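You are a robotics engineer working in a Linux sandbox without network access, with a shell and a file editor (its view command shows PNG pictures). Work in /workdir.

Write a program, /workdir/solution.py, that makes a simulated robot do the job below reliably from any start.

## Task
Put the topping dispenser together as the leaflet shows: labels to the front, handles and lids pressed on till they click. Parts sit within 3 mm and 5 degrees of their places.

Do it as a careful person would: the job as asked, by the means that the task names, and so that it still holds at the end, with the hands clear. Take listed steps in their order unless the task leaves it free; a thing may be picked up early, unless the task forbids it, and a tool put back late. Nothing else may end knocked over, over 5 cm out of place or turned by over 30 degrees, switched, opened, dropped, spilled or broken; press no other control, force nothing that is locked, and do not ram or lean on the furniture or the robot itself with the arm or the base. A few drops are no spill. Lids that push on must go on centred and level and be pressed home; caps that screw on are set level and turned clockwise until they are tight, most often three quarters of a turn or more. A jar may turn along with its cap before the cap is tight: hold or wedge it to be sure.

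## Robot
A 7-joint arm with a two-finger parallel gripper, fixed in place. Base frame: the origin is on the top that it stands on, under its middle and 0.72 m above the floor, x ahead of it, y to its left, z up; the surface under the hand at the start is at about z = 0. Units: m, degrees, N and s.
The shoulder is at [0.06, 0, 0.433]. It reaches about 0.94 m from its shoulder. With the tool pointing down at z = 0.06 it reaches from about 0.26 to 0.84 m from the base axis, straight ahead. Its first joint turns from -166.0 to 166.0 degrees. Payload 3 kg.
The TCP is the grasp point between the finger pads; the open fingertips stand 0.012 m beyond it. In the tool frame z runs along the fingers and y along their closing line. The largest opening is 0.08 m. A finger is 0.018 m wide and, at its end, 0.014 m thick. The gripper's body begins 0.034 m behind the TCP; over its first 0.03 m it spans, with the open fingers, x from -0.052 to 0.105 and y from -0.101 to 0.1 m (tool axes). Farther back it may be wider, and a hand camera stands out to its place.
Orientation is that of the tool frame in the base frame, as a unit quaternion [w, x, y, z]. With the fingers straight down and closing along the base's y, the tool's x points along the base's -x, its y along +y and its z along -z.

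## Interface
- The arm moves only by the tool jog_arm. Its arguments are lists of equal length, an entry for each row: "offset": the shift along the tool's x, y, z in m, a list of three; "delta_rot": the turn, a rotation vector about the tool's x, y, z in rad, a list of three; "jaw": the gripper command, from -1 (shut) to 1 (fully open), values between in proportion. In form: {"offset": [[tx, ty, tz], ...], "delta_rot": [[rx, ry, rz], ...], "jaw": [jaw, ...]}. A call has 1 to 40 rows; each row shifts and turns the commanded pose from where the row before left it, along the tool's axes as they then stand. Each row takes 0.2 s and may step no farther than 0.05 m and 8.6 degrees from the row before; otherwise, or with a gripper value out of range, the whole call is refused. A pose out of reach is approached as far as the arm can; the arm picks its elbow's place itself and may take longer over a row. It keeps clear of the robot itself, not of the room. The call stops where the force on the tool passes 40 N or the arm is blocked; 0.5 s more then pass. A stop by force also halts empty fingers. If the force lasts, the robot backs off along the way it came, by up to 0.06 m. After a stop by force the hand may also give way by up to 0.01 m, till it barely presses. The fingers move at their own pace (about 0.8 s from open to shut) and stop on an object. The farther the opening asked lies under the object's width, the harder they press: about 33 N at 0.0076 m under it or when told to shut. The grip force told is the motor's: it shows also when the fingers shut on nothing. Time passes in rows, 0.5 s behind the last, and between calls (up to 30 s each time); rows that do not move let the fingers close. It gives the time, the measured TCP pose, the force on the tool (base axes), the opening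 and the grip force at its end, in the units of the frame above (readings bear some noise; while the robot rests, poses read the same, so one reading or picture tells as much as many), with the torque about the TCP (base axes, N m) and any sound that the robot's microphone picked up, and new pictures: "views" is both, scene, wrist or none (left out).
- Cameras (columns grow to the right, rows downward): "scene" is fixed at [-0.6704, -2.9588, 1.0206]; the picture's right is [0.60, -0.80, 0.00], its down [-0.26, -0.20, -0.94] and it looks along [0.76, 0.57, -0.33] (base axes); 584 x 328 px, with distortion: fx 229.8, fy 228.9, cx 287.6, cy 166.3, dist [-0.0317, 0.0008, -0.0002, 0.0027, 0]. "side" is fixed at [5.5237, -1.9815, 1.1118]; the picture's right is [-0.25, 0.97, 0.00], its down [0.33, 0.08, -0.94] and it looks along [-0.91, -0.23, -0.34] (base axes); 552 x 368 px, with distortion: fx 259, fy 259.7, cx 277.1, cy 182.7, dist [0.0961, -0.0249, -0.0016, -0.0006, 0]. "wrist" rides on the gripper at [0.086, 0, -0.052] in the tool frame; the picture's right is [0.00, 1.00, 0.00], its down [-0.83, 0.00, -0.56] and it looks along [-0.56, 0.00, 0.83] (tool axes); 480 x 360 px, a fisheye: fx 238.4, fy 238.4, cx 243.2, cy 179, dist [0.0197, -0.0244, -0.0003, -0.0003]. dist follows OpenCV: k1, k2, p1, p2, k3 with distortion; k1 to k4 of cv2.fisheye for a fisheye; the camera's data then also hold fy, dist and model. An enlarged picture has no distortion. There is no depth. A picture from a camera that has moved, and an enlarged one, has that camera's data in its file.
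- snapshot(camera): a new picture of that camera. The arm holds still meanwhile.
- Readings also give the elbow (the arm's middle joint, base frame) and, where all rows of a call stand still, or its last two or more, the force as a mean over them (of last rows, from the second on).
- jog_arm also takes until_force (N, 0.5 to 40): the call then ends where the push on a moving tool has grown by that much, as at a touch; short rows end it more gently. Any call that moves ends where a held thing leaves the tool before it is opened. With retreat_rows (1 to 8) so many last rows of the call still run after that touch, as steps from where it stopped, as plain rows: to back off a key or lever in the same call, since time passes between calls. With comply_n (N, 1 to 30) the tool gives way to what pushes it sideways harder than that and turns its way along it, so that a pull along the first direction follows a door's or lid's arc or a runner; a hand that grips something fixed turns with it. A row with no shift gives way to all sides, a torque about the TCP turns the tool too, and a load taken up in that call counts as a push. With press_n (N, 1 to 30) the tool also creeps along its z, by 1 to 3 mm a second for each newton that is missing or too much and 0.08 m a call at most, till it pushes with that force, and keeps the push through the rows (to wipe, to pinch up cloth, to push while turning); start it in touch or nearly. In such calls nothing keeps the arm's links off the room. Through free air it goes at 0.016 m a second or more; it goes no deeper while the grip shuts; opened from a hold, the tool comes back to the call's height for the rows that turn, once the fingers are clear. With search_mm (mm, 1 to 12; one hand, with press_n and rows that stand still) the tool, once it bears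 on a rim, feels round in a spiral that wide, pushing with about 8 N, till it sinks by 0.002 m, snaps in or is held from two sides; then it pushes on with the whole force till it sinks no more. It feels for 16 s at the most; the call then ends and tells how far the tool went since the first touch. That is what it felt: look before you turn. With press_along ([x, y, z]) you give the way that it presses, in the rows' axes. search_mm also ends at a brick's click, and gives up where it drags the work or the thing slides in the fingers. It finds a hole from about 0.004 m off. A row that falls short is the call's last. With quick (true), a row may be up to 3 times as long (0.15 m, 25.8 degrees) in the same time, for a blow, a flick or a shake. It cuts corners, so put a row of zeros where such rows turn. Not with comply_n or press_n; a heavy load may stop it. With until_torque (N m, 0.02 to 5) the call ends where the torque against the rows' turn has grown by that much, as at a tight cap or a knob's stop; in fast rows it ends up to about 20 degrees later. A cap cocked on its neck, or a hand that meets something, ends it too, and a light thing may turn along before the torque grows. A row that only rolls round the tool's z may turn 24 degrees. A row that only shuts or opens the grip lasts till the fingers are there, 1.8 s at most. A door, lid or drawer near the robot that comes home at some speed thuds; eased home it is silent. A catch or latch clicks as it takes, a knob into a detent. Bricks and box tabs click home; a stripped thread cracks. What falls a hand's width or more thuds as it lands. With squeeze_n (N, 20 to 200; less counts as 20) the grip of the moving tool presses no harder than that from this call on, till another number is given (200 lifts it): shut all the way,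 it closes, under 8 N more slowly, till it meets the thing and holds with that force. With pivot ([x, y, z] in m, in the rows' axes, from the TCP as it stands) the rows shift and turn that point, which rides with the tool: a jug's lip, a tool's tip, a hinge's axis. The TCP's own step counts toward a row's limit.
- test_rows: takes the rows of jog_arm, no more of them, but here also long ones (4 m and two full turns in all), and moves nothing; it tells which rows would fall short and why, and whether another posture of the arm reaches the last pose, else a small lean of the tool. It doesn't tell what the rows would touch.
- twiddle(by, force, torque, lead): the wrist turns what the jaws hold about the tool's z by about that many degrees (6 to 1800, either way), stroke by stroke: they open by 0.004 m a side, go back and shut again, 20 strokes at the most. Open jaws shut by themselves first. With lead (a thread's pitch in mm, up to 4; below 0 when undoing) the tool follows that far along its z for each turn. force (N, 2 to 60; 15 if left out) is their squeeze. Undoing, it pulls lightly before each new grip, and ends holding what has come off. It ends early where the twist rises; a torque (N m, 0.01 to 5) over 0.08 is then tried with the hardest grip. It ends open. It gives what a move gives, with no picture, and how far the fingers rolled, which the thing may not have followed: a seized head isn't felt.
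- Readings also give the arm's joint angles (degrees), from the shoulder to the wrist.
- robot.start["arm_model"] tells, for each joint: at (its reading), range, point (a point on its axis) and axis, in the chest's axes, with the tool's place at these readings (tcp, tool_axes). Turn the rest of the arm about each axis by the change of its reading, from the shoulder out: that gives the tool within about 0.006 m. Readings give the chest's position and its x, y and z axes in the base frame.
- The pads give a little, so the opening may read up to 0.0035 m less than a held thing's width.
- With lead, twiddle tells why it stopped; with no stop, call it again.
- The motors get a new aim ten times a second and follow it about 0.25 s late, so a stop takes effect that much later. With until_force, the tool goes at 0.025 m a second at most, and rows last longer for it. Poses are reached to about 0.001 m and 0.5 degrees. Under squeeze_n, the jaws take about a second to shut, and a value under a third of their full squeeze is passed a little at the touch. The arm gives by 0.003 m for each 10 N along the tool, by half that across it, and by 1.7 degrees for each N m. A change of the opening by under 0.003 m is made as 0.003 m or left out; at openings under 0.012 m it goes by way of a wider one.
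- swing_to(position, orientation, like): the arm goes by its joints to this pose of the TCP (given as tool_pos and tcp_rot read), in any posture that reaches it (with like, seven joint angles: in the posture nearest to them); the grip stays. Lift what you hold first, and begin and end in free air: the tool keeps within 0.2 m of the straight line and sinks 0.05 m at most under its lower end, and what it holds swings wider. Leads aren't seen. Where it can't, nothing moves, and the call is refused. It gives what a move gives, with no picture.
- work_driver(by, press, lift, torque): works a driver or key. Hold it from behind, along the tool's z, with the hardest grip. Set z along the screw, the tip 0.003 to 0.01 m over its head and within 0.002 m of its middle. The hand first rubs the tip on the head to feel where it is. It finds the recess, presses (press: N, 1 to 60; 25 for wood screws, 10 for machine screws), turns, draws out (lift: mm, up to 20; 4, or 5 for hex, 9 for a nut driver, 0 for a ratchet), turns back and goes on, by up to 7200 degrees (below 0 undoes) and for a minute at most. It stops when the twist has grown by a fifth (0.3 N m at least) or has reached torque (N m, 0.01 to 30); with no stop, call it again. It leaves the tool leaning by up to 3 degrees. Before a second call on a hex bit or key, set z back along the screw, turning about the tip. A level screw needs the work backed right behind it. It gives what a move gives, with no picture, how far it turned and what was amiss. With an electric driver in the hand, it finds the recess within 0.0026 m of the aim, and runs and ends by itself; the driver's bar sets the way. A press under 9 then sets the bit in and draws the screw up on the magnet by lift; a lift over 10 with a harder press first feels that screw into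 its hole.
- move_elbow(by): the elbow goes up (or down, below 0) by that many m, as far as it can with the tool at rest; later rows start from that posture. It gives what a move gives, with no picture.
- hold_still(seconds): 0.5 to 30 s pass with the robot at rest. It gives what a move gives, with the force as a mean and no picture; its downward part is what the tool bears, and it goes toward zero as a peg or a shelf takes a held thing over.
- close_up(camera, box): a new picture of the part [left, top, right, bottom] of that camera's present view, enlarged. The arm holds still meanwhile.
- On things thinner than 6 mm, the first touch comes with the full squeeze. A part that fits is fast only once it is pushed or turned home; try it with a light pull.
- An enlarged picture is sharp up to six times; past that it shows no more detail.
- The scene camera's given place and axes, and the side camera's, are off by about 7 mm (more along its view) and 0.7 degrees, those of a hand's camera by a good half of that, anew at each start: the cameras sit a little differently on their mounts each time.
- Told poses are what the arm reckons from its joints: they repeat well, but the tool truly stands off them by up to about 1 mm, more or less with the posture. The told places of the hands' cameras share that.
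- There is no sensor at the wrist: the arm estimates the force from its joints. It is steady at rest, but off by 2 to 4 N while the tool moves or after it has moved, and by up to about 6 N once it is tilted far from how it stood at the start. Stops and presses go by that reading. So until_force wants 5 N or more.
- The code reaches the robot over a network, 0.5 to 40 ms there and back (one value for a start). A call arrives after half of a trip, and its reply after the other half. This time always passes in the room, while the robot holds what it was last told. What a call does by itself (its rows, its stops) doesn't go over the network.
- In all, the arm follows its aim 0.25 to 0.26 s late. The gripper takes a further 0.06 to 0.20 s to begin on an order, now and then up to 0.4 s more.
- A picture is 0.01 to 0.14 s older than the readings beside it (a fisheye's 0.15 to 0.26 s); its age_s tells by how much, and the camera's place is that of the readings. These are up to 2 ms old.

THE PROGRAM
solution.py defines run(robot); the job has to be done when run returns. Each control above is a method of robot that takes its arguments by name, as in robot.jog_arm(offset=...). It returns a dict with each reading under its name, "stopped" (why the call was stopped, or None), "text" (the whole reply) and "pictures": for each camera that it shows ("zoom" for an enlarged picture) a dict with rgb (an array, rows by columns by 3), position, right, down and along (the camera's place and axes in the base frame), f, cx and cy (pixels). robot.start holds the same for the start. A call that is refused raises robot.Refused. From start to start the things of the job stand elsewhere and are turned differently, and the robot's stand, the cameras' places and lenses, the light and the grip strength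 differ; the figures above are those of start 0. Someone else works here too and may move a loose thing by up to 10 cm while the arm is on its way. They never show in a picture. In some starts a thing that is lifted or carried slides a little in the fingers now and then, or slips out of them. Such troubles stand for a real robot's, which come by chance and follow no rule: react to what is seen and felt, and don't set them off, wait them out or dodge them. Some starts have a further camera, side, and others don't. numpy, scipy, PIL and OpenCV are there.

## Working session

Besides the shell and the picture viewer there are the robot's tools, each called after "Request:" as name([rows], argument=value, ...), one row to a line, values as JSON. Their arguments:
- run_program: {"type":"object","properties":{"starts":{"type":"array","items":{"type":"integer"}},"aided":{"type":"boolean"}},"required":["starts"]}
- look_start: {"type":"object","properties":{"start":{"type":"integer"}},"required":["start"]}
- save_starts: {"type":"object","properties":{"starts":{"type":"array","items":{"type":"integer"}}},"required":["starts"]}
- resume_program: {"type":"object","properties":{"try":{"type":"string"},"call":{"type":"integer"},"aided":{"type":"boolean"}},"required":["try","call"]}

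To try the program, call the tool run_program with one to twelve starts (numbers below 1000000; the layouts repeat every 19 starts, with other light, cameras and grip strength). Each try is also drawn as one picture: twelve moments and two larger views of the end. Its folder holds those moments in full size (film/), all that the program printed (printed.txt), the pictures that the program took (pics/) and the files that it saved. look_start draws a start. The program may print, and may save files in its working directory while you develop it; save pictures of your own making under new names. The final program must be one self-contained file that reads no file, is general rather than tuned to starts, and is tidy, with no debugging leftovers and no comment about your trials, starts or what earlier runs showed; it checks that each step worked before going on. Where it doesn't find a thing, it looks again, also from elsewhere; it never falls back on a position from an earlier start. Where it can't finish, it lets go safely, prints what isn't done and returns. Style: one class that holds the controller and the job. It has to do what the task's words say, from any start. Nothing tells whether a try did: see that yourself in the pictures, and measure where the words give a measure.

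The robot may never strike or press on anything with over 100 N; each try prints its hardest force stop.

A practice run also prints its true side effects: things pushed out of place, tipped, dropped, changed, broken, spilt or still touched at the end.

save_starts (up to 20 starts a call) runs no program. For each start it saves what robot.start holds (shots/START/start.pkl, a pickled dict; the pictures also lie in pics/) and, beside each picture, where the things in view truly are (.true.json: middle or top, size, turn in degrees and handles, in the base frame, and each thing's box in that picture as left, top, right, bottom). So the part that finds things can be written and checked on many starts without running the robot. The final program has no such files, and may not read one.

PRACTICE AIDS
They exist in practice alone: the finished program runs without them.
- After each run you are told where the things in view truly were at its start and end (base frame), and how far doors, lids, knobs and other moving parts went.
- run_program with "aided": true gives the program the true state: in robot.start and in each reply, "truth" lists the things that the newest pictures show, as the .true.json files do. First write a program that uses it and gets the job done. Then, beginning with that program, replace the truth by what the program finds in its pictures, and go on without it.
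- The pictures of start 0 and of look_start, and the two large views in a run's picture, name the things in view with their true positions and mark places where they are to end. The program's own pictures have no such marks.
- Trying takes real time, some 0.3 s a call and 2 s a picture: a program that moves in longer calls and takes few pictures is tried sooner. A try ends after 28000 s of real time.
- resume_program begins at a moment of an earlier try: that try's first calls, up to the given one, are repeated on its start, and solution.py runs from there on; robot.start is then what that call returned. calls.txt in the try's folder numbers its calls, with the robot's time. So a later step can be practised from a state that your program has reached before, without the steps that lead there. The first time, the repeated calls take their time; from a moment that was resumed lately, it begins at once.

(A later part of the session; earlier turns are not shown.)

```bash
cd /workdir; ls; wc -l src/*; ls runs | tail -20
```

```text
bak
dev
pics
runs
shots
solution.py
src
start0
    66 src/a_head.py
    40 src/b_init.py
   227 src/c_geom.py
   120 src/d_shapes.py
   133 src/e_fit.py
   197 src/f_find.py
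   310 src/g_plan.py
   433 src/h_look.py
   328 src/i_grasp.py
   282 src/j_act.py
  2136 total
032_start22
032_start23
032_start24
032_start25
032_start27
033_start1000
033_start1001
033_start1002
034_start38
034_start39
034_start40
034_start41
034_start42
034_start43
034_start44
034_start45
034_start46
034_start47
034_start48
034_start49
```

```bash
cd /workdir; cat src/a_head.py src/b_init.py 2>/dev/null || ls src
```

```text
"""Assembles the topping dispenser with one arm and its wrist camera."""
import itertools
from types import SimpleNamespace

import cv2
import numpy as np
from scipy import ndimage
from scipy.sparse.csgraph import dijkstra
from scipy.spatial import ConvexHull
from scipy.spatial.distance import cdist
from scipy.spatial.transform import Rotation

MM = 0.001


class DispenserJob:
    """Controller and job. Poses are 4x4 matrices in the base frame, in metres and degrees."""

    CELL = 0.004
    CREEP = 0.015
    BLOCKED = 150
    PLAY = 2.2 * MM
    GIVE = 0.3 * MM
    SIDES = ("left", "right")
    ROUNDS = ((0.36, 0), (0.46, -20), (0.3, 20))
    DOWN = np.diag([-1.0, 1.0, -1.0, 1.0])
    LENS = np.array([[0.0, -0.8270, -0.5622, 0.086],
                     [1.0, 0.0, 0.0, 0.0],
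                     [0.0, -0.5622, 0.8270, -0.052],
                     [0.0, 0.0, 0.0, 1.0]])

    # Boxes round each kind of thing: x, y and z limits in mm, and a turn about x in degrees.
    BOUNDS = {
        "stand": [(-105, 105, -40, 63, 0, 105, 0), (-105, 105, -63, 63, 0, 9, 0)],
        "leaflet": [(-212, 212, -86, -76, -48, 260, -30), (-212, 212, 0, 97, 0, 160, 0)],
        "robot": [(-260, 88, -126, 216, 0, 101, 0), (-255, -185, 130, 200, 100, 900, 0),
                  (-170, 98, -45, 45, 100, 520, 0), (-170, 78, -78, 78, 100, 520, 0), (-170, 45, -108, 108, 100, 520, 0)],
        "chute": [(-28, 28, -28, 28, 28, 84, 0), (-22, 22, -22, 22, 0, 28, 0)],
        "wheel": [(-20, 20, -16, 30, -18, 18, 0), (-6, 6, -39, 39, -6, 6, 0)],
        "handle": [(-16, 16, -10, 10, -16, 16, 0)],
        "hopper": [(-28, 28, -28, 28, 0, 95, 0)],
        "lid": [(-28, 28, -28, 28, 0, 10, 0), (-9, 9, -9, 9, 10, 26, 0)],
    }
    # The parts in the leaflet's order. onto, place (mm), way and depth (mm) tell what each goes onto,
    # where, from which side and how far in. twins gives the axis and the step (degrees) of the turns
    # that leave it the same. patch is the height and radius (mm) of its patch of colour. rests lists
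    # which of its directions may point up on the table: the first as it is to be fitted.
    PARTS = {
        "chute": SimpleNamespace(
            colours=("black", "black"), onto="stand", place=(0, 2.65, 77), way=(0, 0, -1), depth=28,
            twins=("z", 180), patch=(48, 34),
            rests=[(0, 0, 1), (1, 0, 0), (0, 1, 0), (0, 0, -1), (0.945, 0, 0.326), (0, 0.945, 0.326)]),
        "wheel": SimpleNamespace(
            colours=("red", "red"), onto="chute", place=(0, -7, 53), way=(0, 0, -1), depth=49,
            twins=("y", 1), patch=(18, 24), rests=[(0, 0, 1)]),
        "handle": SimpleNamespace(
            colours=("white", "white"), onto="wheel", place=(0, -36.3, 0), way=(0, 1, 0), depth=13,
            twins=("y", 1), patch=(12, 17), rests=[(0, 0, 1), (0, -1, 0), (0, 1, 0)]),
        "hopper": SimpleNamespace(
            colours=("green", "orange"), onto="chute", place=(0, 0, 74), way=(0, 0, -1), depth=10,
            twins=("z", 360), patch=(50, 36), rests=[(0, 0, 1), (1, 0, 0), (0, 0, -1)]),
        "lid": SimpleNamespace(
            colours=("black", "black"), onto="hopper", place=(0, 0, 88), way=(0, 0, -1), depth=7,
            twins=("z", 90), patch=(10, 32), rests=[(0, 0, 1), (0, 0, -1), (0.58, 0, -0.815)]),
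    }

    def __init__(self, robot):
        self.robot = robot
        self.heard = ""
        self.jaw = 1.0
        self.note(robot.start)
        arm = robot.start["arm_model"]
        chest = np.array(robot.start["chest position"])
        self.joint_points = np.array(arm["point"]) + chest
        self.joint_axes = np.array(arm["axis"]) / np.linalg.norm(arm["axis"], axis=1, keepdims=True)
        self.joint_zero = np.radians(arm["at"])
        self.joint_range = np.radians(np.array(arm["range"]) + (1, -1))
        self.tool_zero = self.tool.copy()
        self.shoulder = self.joint_points[1]
        self.wide = self.read_picture(robot.start["pictures"]["wrist"])
        self.mount = np.eye(4)

        self.shapes = self.make_shapes()
        self.stand = self.thing("stand", None, self.shift(z=-1.0))
        self.stand_known = False
        self.things = [self.thing("robot", None, self.shift(*self.shoulder[:2])), self.stand]
        self.held = None
        self.grip = self.first_grip = None
        self.width = 0.0
        self.refuge = None
        self.returns = 0
        self.rounds = itertools.cycle(self.ROUNDS)
        self.colours = self.PARTS["hopper"].colours
        self.table = list(self.block((-0.05, 0.05), (-0.05, 0.05), [0])[:, :2])
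        self.lost = None
        self.searches = len(self.ROUNDS)
        self.failed = []
        self.random = np.random.default_rng(0)

    @staticmethod
    def thing(kind, colour, pose, slot=None):
        """A thing on the map. fronts lists the turns about z that may bring its label to the front; it is
        leaning if it lies on something, and new until the place where it lies is known to have room."""
        fronts = [0, 90, 180, 270] if kind == "hopper" else [0]
        return SimpleNamespace(kind=kind, colour=colour, pose=pose, slot=slot, fronts=fronts, leaning=False, new=True)
```

```bash
cd /workdir; cat src/c_geom.py src/d_shapes.py
```

```text
    # ------------------------------------------------------------------ poses

    @staticmethod
    def shift(x=0.0, y=0.0, z=0.0):
        pose = np.eye(4)
        pose[:3, 3] = x, y, z
        return pose

    @staticmethod
    def turn(axis, degrees):
        pose = np.eye(4)
        pose[:3, :3] = Rotation.from_euler(axis, degrees, degrees=True).as_matrix()
        return pose

    @staticmethod
    def screw(step):
        """The pose given by a shift and a rotation vector."""
        pose = np.eye(4)
        pose[:3, :3] = Rotation.from_rotvec(step[3:]).as_matrix()
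        pose[:3, 3] = step[:3]
        return pose

    @staticmethod
    def between(a, b):
        """The shift and rotation vector that lead from a to b, in the axes of a."""
        step = np.linalg.solve(a, b)
        return np.r_[step[:3, 3], Rotation.from_matrix(step[:3, :3]).as_rotvec()]

    @classmethod
    def gap(cls, a, b):
        """Distance and angle between two poses."""
        step = cls.between(a, b)
        return np.linalg.norm(step[:3]), np.degrees(np.linalg.norm(step[3:]))

    @staticmethod
    def apply(pose, points):
        return points @ pose[:3, :3].T + pose[:3, 3]

    def tool_pose(self, place, yaw, tilt=0.0):
        """Fingers down, the camera looking toward yaw; a positive tilt lifts the camera's side."""
        return self.shift(*place) @ self.turn("z", yaw) @ self.DOWN @ self.turn("y", tilt)

    def to_polar(self, pose):
        """Radius, bearing and height about the first joint, the wrist's twist and its lean."""
        x, y = pose[:2, 3] - self.shoulder[:2]
        bearing = np.degrees(np.arctan2(y, x))
        upright = Rotation.from_matrix((pose @ self.DOWN)[:3, :3])
        quat = upright.as_quat()
        yaw = np.degrees(2 * np.arctan2(quat[2], quat[3]))
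        lean = (Rotation.from_euler("z", -yaw, degrees=True) * upright).as_rotvec(degrees=True)
        twist = (yaw - bearing + 135) % 360 - 135
        return np.array([np.hypot(x, y), bearing, pose[2, 3], twist, lean[0], lean[1]])

    def from_polar(self, polar):
        radius, bearing, height, twist, lean_x, lean_y = polar
        lean = self.screw(np.radians([0, 0, 0, lean_x, lean_y, 0]))
        return (self.shift(*self.shoulder[:2], height) @ self.turn("z", bearing)
                @ self.shift(radius) @ self.turn("z", twist) @ lean @ self.DOWN)

    # ------------------------------------------------------------- kinematics

    def forward(self, angles):
        """Tool poses, joint points and joint axes for rows of joint angles in radians."""
        frame = np.tile(np.eye(4), (len(angles), 1, 1))
        points, axes = [], []
        for point, axis, change in zip(self.joint_points, self.joint_axes,
                                       (angles - self.joint_zero).T):
            points.append(frame[:, :3, :3] @ point + frame[:, :3, 3])
            axes.append(frame[:, :3, :3] @ axis)
            joint = np.tile(np.eye(4), (len(angles), 1, 1))
            joint[:, :3, :3] = Rotation.from_rotvec(change[:, None] * axis).as_matrix()
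            joint[:, :3, 3] = point - joint[:, :3, :3] @ point
            frame = frame @ joint
        return frame @ self.tool_zero, np.stack(points, 1), np.stack(axes, 1)

    def solve(self, poses, angles, high, easing=0):
        """Joint angles for the poses from a first guess, no higher than the limits, and whether they
        reach them. In the first rounds, as many as easing tells, the elbow is brought up."""
        low, damping, rounds = self.joint_range[:, 0], (4e-4 if easing else 4e-5), (easing + 10 if easing else 40)
        for index in range(rounds):
            angles = np.clip(angles, low, high)
            tool, points, axes = self.forward(angles)
            turn = poses[:, :3, :3] @ tool[:, :3, :3].transpose(0, 2, 1)
            error = np.c_[poses[:, :3, 3] - tool[:, :3, 3], 0.3 * Rotation.from_matrix(turn).as_rotvec()]
            jacobian = np.concatenate([np.cross(axes, tool[:, None, :3, 3] - points), 0.3 * axes], 2)
            jacobian[np.where(np.einsum("nij,nj->ni", jacobian, error) > 0, angles >= high, angles <= low)] = 0
            inverse = jacobian @ np.linalg.inv(jacobian.transpose(0, 2, 1) @ jacobian + damping * np.eye(6))
            ease = -0.3 * angles * [0, 0, 1, 0, 1, 0, 0] * (index < easing)
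            step = np.einsum("nij,nj->ni", inverse, error - np.einsum("nij,ni->nj", jacobian, ease)) + ease
            angles = angles + step * 0.25 / np.abs(step).max(1, keepdims=True).clip(0.25)
        return np.clip(angles, low, high), np.linalg.norm(error, axis=1) < MM

    def postures(self, poses):
        """Elbow-up joint angles for the poses, and the room left to the limits: in degrees, below 0 if out of reach.

        Close to the robot the elbow has to swing out to a side, which does as much as bending it a little more.
        """
        def room_of(rows, reached, bend):
            gaps = np.minimum(rows - low, high - rows) * [1, 1, 1, 1, 1, 1, 0.5]
            gaps[:, 3] = np.minimum(2 * (farther[3] - bend), bend - np.radians(35))
            gaps[:, 4] = np.radians(108) - np.abs(rows[:, 4])
            return np.where(reached & (rows[:, 1] > np.radians(-65)), np.degrees(gaps.min(1)), -1.0)

        poses = np.array(poses)
        polar = np.array([self.to_polar(pose) for pose in poses])
        guess = np.radians(np.tile([0.0, 15, 0, 125, 0, 40, 0], (len(poses), 1)))
        guess[:, 0], guess[:, 6] = np.radians([polar[:, 1], -polar[:, 3]])
        low, high = self.joint_range.T
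        farther = high + np.radians([0, 0, 0, 6.5, 0, 0, 0])
        upright, reached = self.solve(poses, guess, farther, 25)
        bent = np.flatnonzero(reached & (upright[:, 3] > high[3]))
        angles, room = upright.copy(), room_of(upright, reached, upright[:, 3])
        room[bent] = -1
        for side in (1, -1) if len(bent) else ():
            swung, reached = self.solve(poses[bent], upright[bent] + side * np.array([-0.1, 0, 0.1, 0, 0.05, 0, 0]), high)
            more = room_of(swung, reached, upright[bent, 3])
            better = more > room[bent]
            angles[bent[better]], room[bent[better]] = swung[better], more[better]
        return angles.clip(low, high), room

    def nearby(self, poses):
        """Joint angles for the poses that follow on from the present ones, a step nearer to elbow-up,
        and whether they reach them."""
        change = self.postures(poses)[0] - self.angles
        change *= 0.45 / np.abs(change).max(1, keepdims=True).clip(0.45)
        return self.solve(np.array(poses), self.angles + change, self.joint_range[:, 1])

    # ----------------------------------------------------------------- motion

    def note(self, reply):
        """Takes in the readings of a reply."""
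        w, x, y, z = reply["tcp_rot"]
        self.reading = reply
        self.tool = self.shift(*reply["tool_pos"])
        self.tool[:3, :3] = Rotation.from_quat([x, y, z, w]).as_matrix()
        self.angles = np.radians(reply["joint angles"])
        self.force = np.array(reply.get("mean force", reply["wrist_force"]))
        self.heard += str(reply.get("heard", ""))
        if "heard" in reply["text"] or reply["stopped"]: self.log("  *", reply.get("heard"), str(reply["stopped"])[:90], self.force)  #D

    def rows(self, path):
        """The rows that lead from the first of the poses through the others."""
        steps = np.array([self.between(a, b) for a, b in zip(path, path[1:])])
        return {"offset": steps[:, :3].tolist(), "delta_rot": steps[:, 3:].tolist(), "jaw": [self.jaw] * len(steps)}

    def jog(self, path, rest=0, **options):
        """Runs through the poses and then rests for some rows. False if the arm was stopped or fell short."""
        path = [self.tool, *path]
        path += path[-1:] * rest
        for first in range(0, len(path) - 1, 40):
            batch = path[first:first + 41]
            self.note(self.robot.jog_arm(**self.rows(batch), **options))
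            if self.reading["stopped"] or self.gap(self.tool, batch[-1])[0] > 0.02:
                if not self.reading["stopped"]: self.log("SHORT", self.gap(self.tool, batch[-1]), self.to_polar(self.tool), self.reading["text"][:200])  #D
                return False
        return True

    def move(self, path, rest=0):
        """Like jog, but a stop is an error."""
        arrived = self.jog(path, rest)
        if self.reading["stopped"]:
            raise RuntimeError("the arm was stopped")
        return arrived

    def line(self, start, goal, step=0.02):
        distance, angle = self.gap(start, goal)
        count = int(max(distance / step, angle / 6)) + 1
        whole = self.between(start, goal)
        return [start @ self.screw(whole * (index + 1) / count) for index in range(count)]

    def settle(self, goal, within=0.3 * MM):
        """Steps to the goal until the readings agree with it."""
        for _ in range(4):
            distance, angle = self.gap(self.tool, goal)
            if distance < within and angle < 0.15 + within * 200:
                return True
            self.move(self.line(self.tool, goal), rest=3)
        return self.gap(self.tool, goal)[0] < within + MM

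    def set_jaw(self, opening):
        """Opens or shuts the fingers to an opening in metres."""
        self.jaw = float(np.clip(opening / 0.04 - 1, -1, 1))
        self.jog([], rest=4)

    # --------------------------------------------------------------- pictures

    def read_picture(self, picture):
        pose = self.shift(*picture["position"])
        axes = np.column_stack([picture["right"], picture["down"], picture["along"]])
        pose[:3, :3] = Rotation.from_matrix(axes).as_matrix()
        return SimpleNamespace(rgb=picture["rgb"], told=pose, f=picture["f"],
                               centre=np.array([picture["cx"], picture["cy"]]) - 0.5,
                               dist=picture["dist"] if picture.get("model") == "fisheye" else None,
                               tool=self.tool.copy(), opening=self.reading["grip_width"])

    def snapshot(self):
        return self.read_picture(self.robot.snapshot(camera="wrist")["pictures"]["wrist"])

    def close_up(self, points):
        """An enlarged picture that holds the points."""
        wide = SimpleNamespace(**{**vars(self.wide), "told": self.tool @ self.LENS})
        pixels = self.project(wide, points)
        size = np.array(self.wide.rgb.shape[1::-1])
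        low, high = np.clip(pixels.min(0), 0, size), np.clip(pixels.max(0), 0, size)
        half = np.clip((high - low) / 2, 38, 150)
        middle = np.clip((low + high) / 2, half, size - half)
        box = [int(value) for value in (*(middle - half), *(middle + half))]
        return self.coarser(self.read_picture(self.robot.close_up(camera="wrist", box=box)["pictures"]["zoom"]), points)

    def coarser(self, view, points):
        """The view with no more pixels for each millimetre than the shapes are true to."""
        factor = 4.0 / MM * np.linalg.norm(points.mean(0) - self.eye(view)) / view.f
        if factor < 0.95:
            view.rgb = cv2.resize(view.rgb, None, fx=factor, fy=factor, interpolation=cv2.INTER_AREA)
            view.f, view.centre = view.f * factor, (view.centre + 0.5) * factor - 0.5
        return view

    def project(self, view, points):
        camera = view.told @ self.mount
        local = (points - camera[:3, 3]) @ camera[:3, :3]
        if view.dist is None:
            return view.centre + view.f * local[..., :2] / np.maximum(local[..., 2:], 1e-3)
        radius = np.linalg.norm(local[..., :2], axis=-1, keepdims=True) + 1e-9
        angle = np.minimum(np.arctan2(radius, local[..., 2:]), 1.4)
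        bent = angle * np.polyval([*view.dist[::-1], 1], angle ** 2)
        return view.centre + view.f * bent * local[..., :2] / radius


    # ----------------------------------------------------------------- shapes

    @staticmethod
    def block(xs, ys, zs):
        return np.array(list(itertools.product(xs, ys, zs)), float)

    @staticmethod
    def lathe(profile, axis=2, sides=24, at=(0, 0, 0)):
        """Corners of a round solid with the profile [(place along the axis, radius), ...]."""
        angles = np.arange(sides) * 2 * np.pi / sides
        rings = np.array([[radius * np.cos(angle), radius * np.sin(angle), place]
                          for place, radius in profile for angle in angles])
        return np.roll(rings, axis + 1, 1) + at

    @classmethod
    def tube(cls, outer, inner, zs):
        """The four walls of a square tube."""
        walls = [cls.block(xs, (-outer, outer), zs) for xs in ((-outer, -inner), (inner, outer))]
        return walls + [cls.block((-inner, inner), ys, zs) for ys in ((-outer, -inner), (inner, outer))]

    @staticmethod
    def make_shape(solids, spacing, inner=1.0, glossy=False):
        """Faces and edge samples of a union of convex solids whose corners are given in mm.

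        inner is the trust in those edges that are seen against the shape itself; a glossy
        shape has gleams that are not to be taken for its outline.
        """
        hulls = [ConvexHull(corners * MM) for corners in solids]
        faces = [np.unique(hull.equations.round(7), axis=0) for hull in hulls]
        rows = []
        for hull in hulls:
            for facet, corner in np.argwhere(hull.neighbors > np.arange(hull.nsimplex)[:, None]):
                normals = hull.equations[[facet, hull.neighbors[facet, corner]], :3]
                a, b = hull.points[np.delete(hull.simplices[facet], corner)]
                length = np.linalg.norm(b - a)
                count = max(1, round(length / (spacing * MM)))
                if normals[0] @ normals[1] < 0.9999:
                    rows += [[*(a + (b - a) * (index + 0.5) / count), *((b - a) / length),
                              *normals.ravel(), length / count] for index in range(count)]
        rows = np.array(rows)
        for shares in ((1, 1), (1, -0.6), (-0.6, 1)):
            probes = rows[:, :3] + 0.1 * MM * (shares[0] * rows[:, 6:9] + shares[1] * rows[:, 9:12])
            buried = [(probes @ face[:, :3].T + face[:, 3]).max(1) < -1e-6 for face in faces]
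            rows = rows[~np.any(buried, 0)]
        corners = np.vstack(solids) * MM
        return SimpleNamespace(faces=faces, points=rows[:, :3], tangents=rows[:, 3:6],
                               normals=rows[:, 6:12].reshape(-1, 2, 3), lengths=rows[:, 12],
                               corners=corners[ConvexHull(corners).vertices], inner=inner, glossy=glossy,
                               middle=(corners.min(0) + corners.max(0)) / 2)

    def make_shapes(self):
        """The things, turned as in the finished dispenser, whose front is toward -y."""
        block, lathe, tube = self.block, self.lathe, self.tube
        plate = (97.3, 104.5)
        stand = [block((-105, 105), (-63, 63), (0.8, 8)), block((-105, 105), (55, 63), (8, 97.3)),
                 block((-105, 105), (-37.5, -19.8), plate), block((-105, 105), (25.1, 63), plate)]
        stand += [block(xs, (-19.8, 25.1), plate) for xs in ((-105, -72.5), (-27.5, 27.5), (72.5, 105))]
        stand += [block((x - 30, x + 30), (-39.7, -37.5), (82.3, 104.5)) for x in (-50, 50)]
        stand += [lathe([(8, 36), (9, 36)], sides=48, at=(x, -5, 0)) for x in (-50, 50)]
        chute = tube(28, 25, (29, 49)) + [block(xs, (-28, 28), (49, 83.8)) for xs in ((-28, -25), (25, 28))]
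        chute += [np.array([[sx * x, sy * y, z] for y in (25, 28) for x, z in
                            ((25, 49), (4.4, 49), (4.4, 80.8), (7.2, 83.8), (25, 83.8))])
                  for sx in (-1, 1) for sy in (-1, 1)]
        chute += [np.vstack([block((-22, 22), (-22, 22), (18, 28)), block((-16, 16), (-16, 16), [0])]),
                  block((-28, 28), (-28, 28), (28, 29))]
        vane = block((0, 20), (-15.6, 29.5), (-0.8, 0.8))
        wheel = [self.apply(self.turn("y", angle), vane) for angle in range(0, 360, 60)]
        wheel += [lathe(profile, 1, 16) for profile in (
            [(-39, 3), (-38, 4), (38, 4), (39, 3)], [(-26.1, 6.5), (-23.2, 6.5)], [(-15.6, 7), (29.5, 7)])]
        hopper = tube(28, 25, (11, 95)) + [block((-24.8, 24.8), (-24.8, 24.8), (0, 10)),
                                           block((-28, 28), (-28, 28), (10, 11))]
        lid = [block((-27.75, 27.75), (-27.75, 27.75), (6.4, 10.1)), lathe([(10.1, 9.2), (23.7, 9.2), (25.7, 7.2)]),
               np.vstack([block((-24.7, 24.7), (-24.7, 24.7), (1.5, 6.4)), block((-23.2, 23.2), (-23.2, 23.2), [0])])]
        handle, core = (self.make_shape([lathe([(-9.9, 14), (-8, 16.1), (end, 16.1)], 1, 32)], 4) for end in (9.9, 7.7))
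        bore = self.make_shape([lathe([(y - 0.1, radius), (y, radius)], 1, 16) for y, radius in ((9.9, 5.9), (8, 4.15))], 4)
        for key in ("points", "tangents", "normals", "lengths"):
            setattr(handle, key, np.concatenate([getattr(handle, key), getattr(bore, key)]))
        handle.faces = core.faces
        leaflet = [np.vstack([block((-210, 210), (-96, -94), [0]), block((-210, 210), (56, 58), [265])])]
        return {"leaflet": self.make_shape(leaflet, 10),
                "stand": self.make_shape(stand, 6), "chute": self.make_shape(chute, 3),
                "wheel": self.make_shape(wheel, 3, 0.4), "hopper": self.make_shape(hopper, 3),
                "lid": self.make_shape(lid, 3, 0.25), "held lid": self.make_shape(lid, 3, 0.6, True), "handle": handle}

    def blocked(self, shape, pose, points, eye):
        """Which of the points the shape hides from the eye."""
        back = np.linalg.inv(pose)
        points, eye = self.apply(back, points), self.apply(back, eye)
        hidden = np.zeros(len(points), bool)
        for face in shape.faces:
            near = points @ face[:, :3].T + face[:, 3] + 0.05 * MM
            far = face[:, :3] @ eye + face[:, 3] + 0.05 * MM
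            share = near / np.where(near == far, 1e-12, near - far)
            enter = np.where(near > 0, np.where(far > 0, 2, share), 0).max(1)
            hidden |= enter < np.where(far > 0, share, 1).min(1, where=near <= 0, initial=1)
        return hidden

    @staticmethod
    def hand_boxes(opening):
        """The hand as boxes (x, y and z limits in mm, tool frame); the first six are its fingers."""
        gap = opening / MM / 2
        fingers = [((-half, half), sorted((side * gap, side * (gap + thick))), zs) for side in (-1, 1)
                   for half, thick, zs in ((9.5, 15, (-4.5, 12)), (10.5, 22, (-14, -4.5)), (11, 27, (-34, -14)))]
        return np.array(fingers + [
            ((-22, 22), (-101, 101), (-60, -34)), ((-32, 32), (-101, 101), (-110, -55)),
            ((-52, -28), (-25, 25), (-85, -40)), ((-48, 48), (-48, 48), (-260, -110)),
            ((30, 90), (-15, 15), (-110, -60)), ((68, 105), (-22, 22), (-75, -34))], float)

    def hand(self, view):
        """The fingers and the hand's body as a screen in the view."""
        if not hasattr(view, "hand"):
            gap = view.opening / MM / 2
            outlines = ([(0, 11.5), (15, 11.5), (0, -5), (15, -5)], [(8, -4.5), (17.5, -4.5), (16.5, -22), (26.5, -21)],
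                        [(10.5, -21), (26.5, -21), (8.5, -34), (26.5, -34)])
            solids = [np.array([[x, side * (gap + y), z] for x in (-9.5, 9.5) for y, z in outline])
                      for side in (-1, 1) for outline in outlines]
            solids += [self.block(*box) for box in self.hand_boxes(0)[6:8]]
            view.hand = [(self.make_shape(solids, 100), view.tool)]
        return view.hand
```

```bash
cd /workdir; cat src/e_fit.py src/f_find.py
```

```text
    # ------------------------------------------------------------ model fitting

    def eye(self, view):
        return (view.told @ self.mount)[:3, 3]

    @staticmethod
    def in_frame(view, pixels, border=3):
        inside = ((pixels > border) & (pixels < np.array(view.rgb.shape[1::-1]) - border - 1)).all(-1)
        return inside if view.dist is None else inside & (np.linalg.norm(pixels - view.centre, axis=-1) < 1.1 * view.f)

    @staticmethod
    def sample(image, pixels):
        flat = np.asarray(pixels, np.float32).reshape(len(pixels), -1, 2)
        values = cv2.remap(image, flat, None, cv2.INTER_LINEAR, borderMode=cv2.BORDER_REPLICATE)
        return values.reshape(pixels.shape[:-1] + image.shape[2:])

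    @staticmethod
    def tones(view):
        """The picture, smoothed and with its dark tones lifted."""
        if not hasattr(view, "tones"):
            view.tones = cv2.GaussianBlur((view.rgb.astype(np.float32) / 255 + 0.02) ** 0.7, (0, 0), 0.8)
        return view.tones

    def hidden(self, view, points, screens):
        """Which of the points lie outside the picture or behind one of the (shape, pose) screens."""
        hidden = ~self.in_frame(view, self.project(view, points))
        for shape, pose in screens:
            hidden[~hidden] = self.blocked(shape, pose, points[~hidden], self.eye(view))
        return hidden

    def edges(self, view, shape, pose, screens=()):
        """The edge samples in view: their indices, their normals in the picture and their weights."""
        eye = self.apply(np.linalg.inv(pose), self.eye(view))
        rays = eye - shape.points
        rays /= np.linalg.norm(rays, axis=1, keepdims=True)
        facing = np.einsum("nkj,nj->nk", shape.normals, rays)
        outline = (facing > 0).sum(1) == 1
        crease = (facing > 0.1).all(1) & (np.prod(shape.normals, 1).sum(1) < 0.85)
        index = np.flatnonzero(outline | crease)
        index = index[~self.hidden(view, self.apply(pose, shape.points[index]), [(shape, pose), *screens])]
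        ends = [self.project(view, self.apply(pose, shape.points[index] + way * shape.tangents[index]))
                for way in (-MM / 2, MM / 2)]
        along = ends[1] - ends[0]
        scale = np.linalg.norm(along, axis=1) + 1e-9
        weights = shape.lengths[index] / MM * scale * np.where(outline[index], 1, 0.5)
        if shape.inner < 1:
            weights[self.backed(view, shape, pose, index)] *= shape.inner
        return index, along[:, ::-1] * [1, -1] / scale[:, None], weights

    def backed(self, view, shape, pose, index):
        """Which of the edge samples are seen against the shape itself."""
        eye = self.apply(np.linalg.inv(pose), self.eye(view))
        beside = shape.points[index] + 0.4 * MM * shape.normals[index].sum(1)
        return self.blocked(shape, np.eye(4), 3 * beside - 2 * eye, eye)

    def in_sight(self, shape, pose, views, screens):
        """The share of the shape's edges in the views that the screens leave to be seen."""
        free, seen = (sum(self.edges(view, shape, pose, [*some, *self.hand(view)])[2].sum() for view in views)
                      for some in ([], screens))
        return seen / max(free, 1e-9)

    def find_edges(self, view, pixels, normals, reach, broad=0):
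        """For each pixel, how far along its normal the picture has an edge, and how clear that is.

        Where broad is given, the two sides have to differ that many pixels from the edge too, so that no line passes for it.
        """
        steps = np.arange(-np.ceil(1.5 * reach) - 2, np.ceil(1.5 * reach) + 3)
        line = pixels[:, None] + steps[:, None] * normals[:, None]
        side = (normals[:, ::-1] * [1, -1])[:, None]
        profile = sum(self.sample(self.tones(view), line + way * side) for way in (-2, 0, 2)) / 3
        slope = np.linalg.norm(profile[:, 2:] - profile[:, :-2], axis=2)
        before, middle, after = slope[:, :-2], slope[:, 1:-1], slope[:, 2:]
        places = steps[2:-2] + 0.5 * (before - after) / np.minimum(before - 2 * middle + after, -1e-9)
        clarity = np.where((middle >= before) & (middle > after), middle ** 2 / (middle ** 2 + 0.04 ** 2), 0)
        if np.any(broad):
            first, second = (self.sample(self.tones(view), line[:, 2:-2] + way * (broad * normals.T).T[:, None]) for way in (-1, 1))
            contrast = ((first - second) ** 2).sum(2)
            clarity *= np.where(broad[:, None] > 0, contrast / (contrast + 0.12 ** 2), 1)
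        best = np.argmax(clarity * middle ** 0.25 * np.exp(-0.5 * np.minimum((places / reach) ** 2, 50)), 1)
        rows = np.arange(len(pixels))
        return np.where(clarity[rows, best] > 0, places[rows, best], 0), clarity[rows, best]

    def fit(self, shape, pose, views, spread, screens=(), reach=(8, 5, 3, 2, 1.5, 1.5), axes=None,
            mount_spread=None, start=None):
        """Fits the pose to the edges in the views; returns it and the share of its edges that agree.

        spread tells how far it may shift (mm) and turn (degrees) about its middle in the given axes.
        With mount_spread, the camera's place on the hand is fitted too.
        """
        frame = self.shift(*self.apply(pose, shape.middle))
        frame[:3, :3] = np.eye(3) if axes is None else axes[:3, :3]
        local, mount = np.linalg.solve(frame, pose), self.mount
        units = np.tile(np.repeat([MM, np.radians(1)], 3), 2)
        spread = np.r_[spread, np.zeros(6) if mount_spread is None else mount_spread] * units
        free = np.flatnonzero(spread)

        def place(state):
            self.mount = mount @ self.screw(state[6:])
            return frame @ self.screw(state[:6]) @ local

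        def pixels(state, view, index):
            return self.project(view, self.apply(place(state), shape.points[index]))

        state, agree, total = np.zeros(12), 0.0, 0.0
        if start is not None:
            state[free] = self.between(frame, start @ np.linalg.inv(local))[free]
        for width in reach:
            slopes, misses, weights, agree, total = [], [], [], 0.0, 0.0
            for view in views:
                index, normals, weight = self.edges(view, shape, place(state), [*screens, *self.hand(view)])
                if len(index) == 0:
                    continue
                base = pixels(state, view, index)
                pixel = np.linalg.norm(frame[:3, 3] - self.eye(view)) / view.f / MM
                broad = shape.glossy and ~self.backed(view, shape, place(state), index) * max(1.5, 1.6 / pixel)
                miss, clarity = self.find_edges(view, base, normals, width, broad)
                slopes.append(np.stack([((pixels(state + 1e-5 * np.eye(12)[k], view, index) - base) * normals).sum(1)
                                        for k in free], 1) / 1e-5)
                misses.append(miss)
                weights.append(weight * clarity * (0.1 if mount_spread is None else min(1, 300 * pixel ** 2 / weight.sum())))
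                agree += weight @ (clarity / (1 + (miss / 1.4) ** 4))
                total += weight.sum()
            if not slopes:
                break
            slope, miss, weight = np.vstack(slopes), np.concatenate(misses), np.concatenate(weights)
            step = np.zeros(len(free))
            for _ in range(4):
                robust = weight / (1 + ((miss - slope @ step) / (0.4 * width)) ** 2) ** 2 / (0.4 * width) ** 2
                step = np.linalg.solve(slope.T * robust @ slope + np.diag(spread[free] ** -2.0),
                                       slope.T * robust @ miss - state[free] / spread[free] ** 2)
            state[free] += step
        return place(state), agree / max(total, 1e-9)

    # ---------------------------------------------------------------- finding

    @staticmethod
    def grain(image, blur):
        """Edge strength, from 0 to 1, times the cosine and sine of twice the edge's direction."""
        dx, dy = (cv2.Sobel(image, cv2.CV_32F, *order) / 4 for order in ((1, 0), (0, 1)))
        field = np.dstack([(dx * dx - dy * dy).sum(2), 2 * (dx * dy).sum(2)])
        field /= np.linalg.norm(field, axis=2, keepdims=True) + 0.12 ** 2
        return cv2.GaussianBlur(field, (0, 0), blur) * max(1.0, 0.7 * blur)

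    @staticmethod
    def doubled(normals):
        return np.c_[normals[:, 0] ** 2 - normals[:, 1] ** 2, 2 * normals[:, 0] * normals[:, 1]]

    def scan(self, shape, poses, views, span, step, screens=(), ways=np.eye(3)[:2]):
        """Slides each pose over a grid along two ways; the best of each, best first, with its score."""
        ticks = np.arange(-round(span / step), round(span / step) + 1) * step
        grid = np.array(list(itertools.product(ticks, ticks)))
        middle = self.apply(poses[0], shape.middle)
        fields = [self.grain(self.tones(view), max(0.6, 0.5 * step * view.f / np.linalg.norm(middle - self.eye(view))))
                  for view in views]
        found = []
        for pose in poses:
            score, total = np.zeros(len(grid)), 1e-9
            for view, field in zip(views, fields):
                index, normals, weights = self.edges(view, shape, pose, [*screens, *self.hand(view)])
                if len(index) < 5:
                    continue
                marks = np.cumsum(weights)
                few = np.searchsorted(marks, (np.arange(60) + 0.5) / 60 * marks[-1])
                points = self.apply(pose, shape.points[index[few]])
                values = self.sample(field, self.project(view, points[:, None] + grid @ ways))
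                score += np.einsum("ngk,nk->g", values, self.doubled(normals[few])) * marks[-1] / 60
                total += marks[-1]
            found.append((score.max() / total, self.shift(*grid[score.argmax()] @ ways) @ pose))
        return sorted(found, key=lambda entry: -entry[0])

    def match(self, shape, poses, views, span, step, screens=(), spread=(5, 5, 0, 0, 0, 8), axes=None,
              ways=np.eye(3)[:2], tries=3, shakes=0):
        """The best fit from a scan round the poses, and the share of its edges that agree."""
        middle = self.apply(poses[0], shape.middle)
        first = max(2, *(step * view.f / np.linalg.norm(middle - self.eye(view)) for view in views))
        reach = np.maximum(first * np.array([1, 0.7, 0.5, 0.3, 0.2, 0]), 1.5)
        fits = [self.fit(shape, pose, views, spread, screens, reach, axes)
                for _, pose in self.scan(shape, poses, views, span, step, screens, ways)[:tries]]
        return self.shake(shape, *max(fits, key=lambda entry: entry[1]), views, spread, screens, axes, shakes)

    def shake(self, shape, pose, score, views, spread, screens=(), axes=None, count=12):
        """Fits anew from poses close by, since an edge is easily taken for its neighbour."""
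        frame = self.shift(*self.apply(pose, shape.middle))
        frame[:3, :3] = np.eye(3) if axes is None else axes[:3, :3]
        sizes = np.minimum(spread, [3.2, 3.2, 3.2, 6, 6, 6]) * np.repeat([MM, np.radians(1)], 3)
        index, patience = 0, count
        while index < min(patience, 4 * count):
            index += 1
            shares = (2 * (index * np.sqrt([2, 3, 5, 7, 11, 13]) % 1) - 1) * (1 if index % 2 else 0.5)
            start = frame @ self.screw(sizes * shares) @ np.linalg.solve(frame, pose)
            other, agree = self.fit(shape, pose, views, spread, screens, (4, 2.5, 1.5, 1.5), axes, start=start)
            if agree > score + 0.02:
                patience = index + count
            if agree > score:
                pose, score = other, agree
        return pose, score

    def level(self, height):
        """A grid of points over the table within reach, at a height."""
        xs, ys = np.arange(-0.3, 1.0, self.CELL), np.arange(-1.0, 1.0, self.CELL)
        return np.dstack([*np.meshgrid(xs, ys), np.full((len(ys), len(xs)), height)])

    def seen(self, view, cells, screens):
        coarse = cells[::3, ::3]
        seen = ~self.hidden(view, coarse.reshape(-1, 3), [*screens, *self.hand(view)])
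        seen = cv2.erode(seen.reshape(coarse.shape[:2]).astype(np.float32), np.ones((3, 3)))
        return cv2.resize(seen, cells.shape[1::-1], interpolation=cv2.INTER_NEAREST)

    def peaks(self, score, apart, count):
        """Rows and columns of the highest local maxima within the arm's reach."""
        reach = np.linalg.norm(self.level(0)[..., :2] - self.shoulder[:2], axis=2)
        highest = ndimage.maximum_filter(score, int(2 * apart / self.CELL) + 1)
        tops = np.argwhere((score == highest) & (score > 0) & (reach > 0.13) & (reach < 0.84))
        return [tuple(top) for top in tops[np.argsort(-score[tuple(tops.T)])[:count]]]

    def sweep(self, shape, heights, views, count):
        """Likely poses of a large upright thing, by its level edges at the given heights."""
        layers = []
        for height in heights:
            cells = self.level(height)
            seen = [self.seen(view, cells, [])[..., None] for view in views]
            field = sum(share * self.grain(self.sample(self.tones(view), self.project(view, cells)), 1.0)
                        for view, share in zip(views, seen)) / (sum(seen) + 0.5)
            level = np.flatnonzero((np.abs(shape.points[:, 2] - height) < MM / 10))
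            layers.append((np.pad(field, ((70, 70), (70, 70), (0, 0))), level[::len(level) // 50 + 1]))
        rows, columns = cells.shape[:2]
        best, best_yaw = np.zeros((2, rows, columns), np.float32)
        for yaw in np.arange(0, 360, 2.5):
            turn, score = self.turn("z", yaw), np.zeros((rows, columns), np.float32)
            for field, index in layers:
                offsets = np.rint(self.apply(turn, shape.points[index]) / self.CELL).astype(int) + 70
                ways = -self.doubled(self.apply(turn, shape.tangents[index])).astype(np.float32)
                for (x, y, _), way in zip(offsets, ways):
                    score += cv2.transform(field[y:y + rows, x:x + columns], way[None])
            best_yaw[score > best] = yaw
            best = np.maximum(best, score)
        return [self.shift(*cells[top][:2]) @ self.turn("z", best_yaw[top]) for top in self.peaks(best, 0.02, count)]

    @staticmethod
    def likeness(view, colour):
        """For each pixel, how much it looks like the colour; for black and white, on a log scale."""
        rgb = view.rgb.astype(np.float32) / 255
        if colour in ("black", "white"):
            return np.log(rgb.max(2) + 0.08) * -1 if colour == "black" else np.log(rgb.min(2) + 0.25) * 2
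        hue, saturation, value = cv2.split(cv2.cvtColor(rgb, cv2.COLOR_RGB2HSV))
        middle, width, least = {"red": (0, 11, 0.5), "orange": (23, 12, 0.5), "green": (120, 35, 0.25)}[colour]
        return ((np.abs((hue - middle + 180) % 360 - 180) < width) & (saturation > least) & (value > 0.12)).astype(np.float32)

    def spots(self, colour, height, radius, views, screens, prior, count):
        """Places where a patch of the colour stands out from what is round it, weighed by the prior."""
        cells = self.level(height)
        ticks = np.arange(-16, 17) * self.CELL
        away = np.hypot(*np.meshgrid(ticks, ticks))
        inner, ring = (mask / np.float32(mask.sum()) for mask in
                       (away < 0.85 * radius, (away > 1.3 * radius) & (away < 1.3 * radius + 0.016)))
        votes, count_seen = 0, 0.3
        for view in views:
            seen = self.seen(view, cells, screens)
            patch = self.sample(self.likeness(view, colour), self.project(view, cells))
            votes = votes + seen * np.clip(cv2.filter2D(patch, -1, inner - ring), 0, 0.8)
            count_seen = count_seen + seen
        score = cv2.GaussianBlur(votes / count_seen, (0, 0), 1) * prior
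        return [cells[top] for top in self.peaks(score - 0.08, 0.025, count)]

    def tint(self, view, shape, pose, colour):
        """From 0 to 1, how well the picture's colour inside the shape's outline suits the colour."""
        outline = cv2.convexHull(np.rint(self.project(view, self.apply(pose, shape.corners))).astype(np.int32))
        mask = cv2.fillConvexPoly(np.zeros(view.rgb.shape[:2], np.uint8), outline, 1)
        if mask.sum() < 10:
            return 0.0
        ring = cv2.dilate(mask, np.ones((int(0.5 * mask.sum() ** 0.5) + 3,) * 2)) > mask
        likeness = self.likeness(view, colour)
        if colour in ("black", "white"):
            contrast = np.median(likeness[mask > 0]) - np.median(likeness[ring])
            inside = np.median(view.rgb[mask > 0], 0) + 40
            return float(np.clip(contrast / 0.3, 0, 1) * (inside.max() < 1.45 * inside.min()))
        return float(min(1, likeness[mask > 0].mean() / 0.5))

    def outlines(self, view, shape, poses):
        """For each pose, the corners of a polygon round the shape in the picture."""
        pixels = self.project(view, shape.corners @ poses[:, :3, :3].swapaxes(1, 2) + poses[:, None, :3, 3])
        angles = np.arange(16) * np.pi / 8
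        return np.take_along_axis(pixels, (pixels @ [np.cos(angles), np.sin(angles)]).argmax(1)[..., None], 1)

    def unexplained(self, view, colour):
        """The likeness to the colour, blanked out where the view shows a known thing of that colour."""
        image = cv2.GaussianBlur(self.likeness(view, colour), (0, 0), 1)
        for thing in self.others():
            if thing.colour == colour and self.showing([view], self.middle(thing)):
                outline = self.outlines(view, self.shapes[thing.kind], thing.pose[None])
                cv2.fillConvexPoly(image, np.rint(outline[0]).astype(np.int32), np.nan)
        return image

    def contrast(self, view, image, field, shape, poses):
        """For each pose, how much higher the image is just inside the shape's outline than just
        outside, and how well the outline follows the edges in the field."""
        corners = self.outlines(view, shape, poses)
        sides, centres = np.roll(corners, -1, 1) - corners, corners.mean(1, keepdims=True)
        spokes = np.hstack([corners + share * sides - centres for share in (0.25, 0.75)])
        sides = np.hstack([sides, sides])
        lengths = np.linalg.norm(sides, axis=2) + 1e-9
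        steps = sum(np.nan_to_num(self.sample(image, centres + (1 - share) * spokes)
                                  - self.sample(image, centres + (1 + share) * spokes)).clip(-0.4, 0.4)
                    for share in (0.04, 0.12, 0.35))
        ways = self.doubled((sides / lengths[..., None]).reshape(-1, 2)).reshape(sides.shape)
        edges = -(self.sample(field, centres + spokes) * ways).sum(2)
        return np.average(0.5 * steps + 0.5 * edges * (steps > 0), 1, lengths)

    def rummage(self, kind, colour, places, views):
        """Poses of a part that may lie any way up near any of the places, bred to suit its patch
        of colour in the views. They come with their scores, the best first."""
        shape, images = self.shapes[kind], [self.unexplained(view, colour) for view in views]
        pixels = [np.linalg.norm(places.mean(0) - self.eye(view)) / view.f for view in views]
        places, turns = places.copy(), Rotation.from_quat(self.random.normal(size=(len(places), 4)))
        for size in np.geomspace(1, 0.15, 16):
            poses = np.tile(np.eye(4), (len(places), 1, 1))
            places[:, 2] = np.maximum(places[:, 2], (turns.as_matrix()[:, 2] @ (shape.middle - shape.corners).T).max(1))
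            poses[:, :3, :3], poses[:, :3, 3] = turns.as_matrix(), places - turns.apply(shape.middle)
            fields = [self.grain(self.tones(view), max(0.8, 6 * MM * size / pixel)) for view, pixel in zip(views, pixels)]
            seen = np.array([~self.hidden(view, places, self.hand(view)) for view in views])
            contrasts = [self.contrast(*sight, shape, poses) for sight in zip(views, images, fields)]
            scores = (seen * contrasts).sum(0) / (seen.sum(0) + 0.5)
            order = np.argsort(-scores)[:2000]
            marks = np.c_[places, 0.05 * poses[:, :3, "xyz".index(self.PARTS[kind].twins[0])]][order]
            betters = np.tril(cdist(marks, marks) < 0.025, -1).sum(1)
            parents = np.repeat(order[betters < 4][:160], 16)
            noise = size * self.random.normal(size=(len(parents), 6)) * (np.arange(len(parents)) % 16 > 0)[:, None]
            places, turns = places[parents] + 7 * MM * noise[:, :3], Rotation.from_rotvec(0.35 * noise[:, 3:]) * turns[parents]
        return [(poses[index], scores[index]) for index in order[betters == 0]]
```

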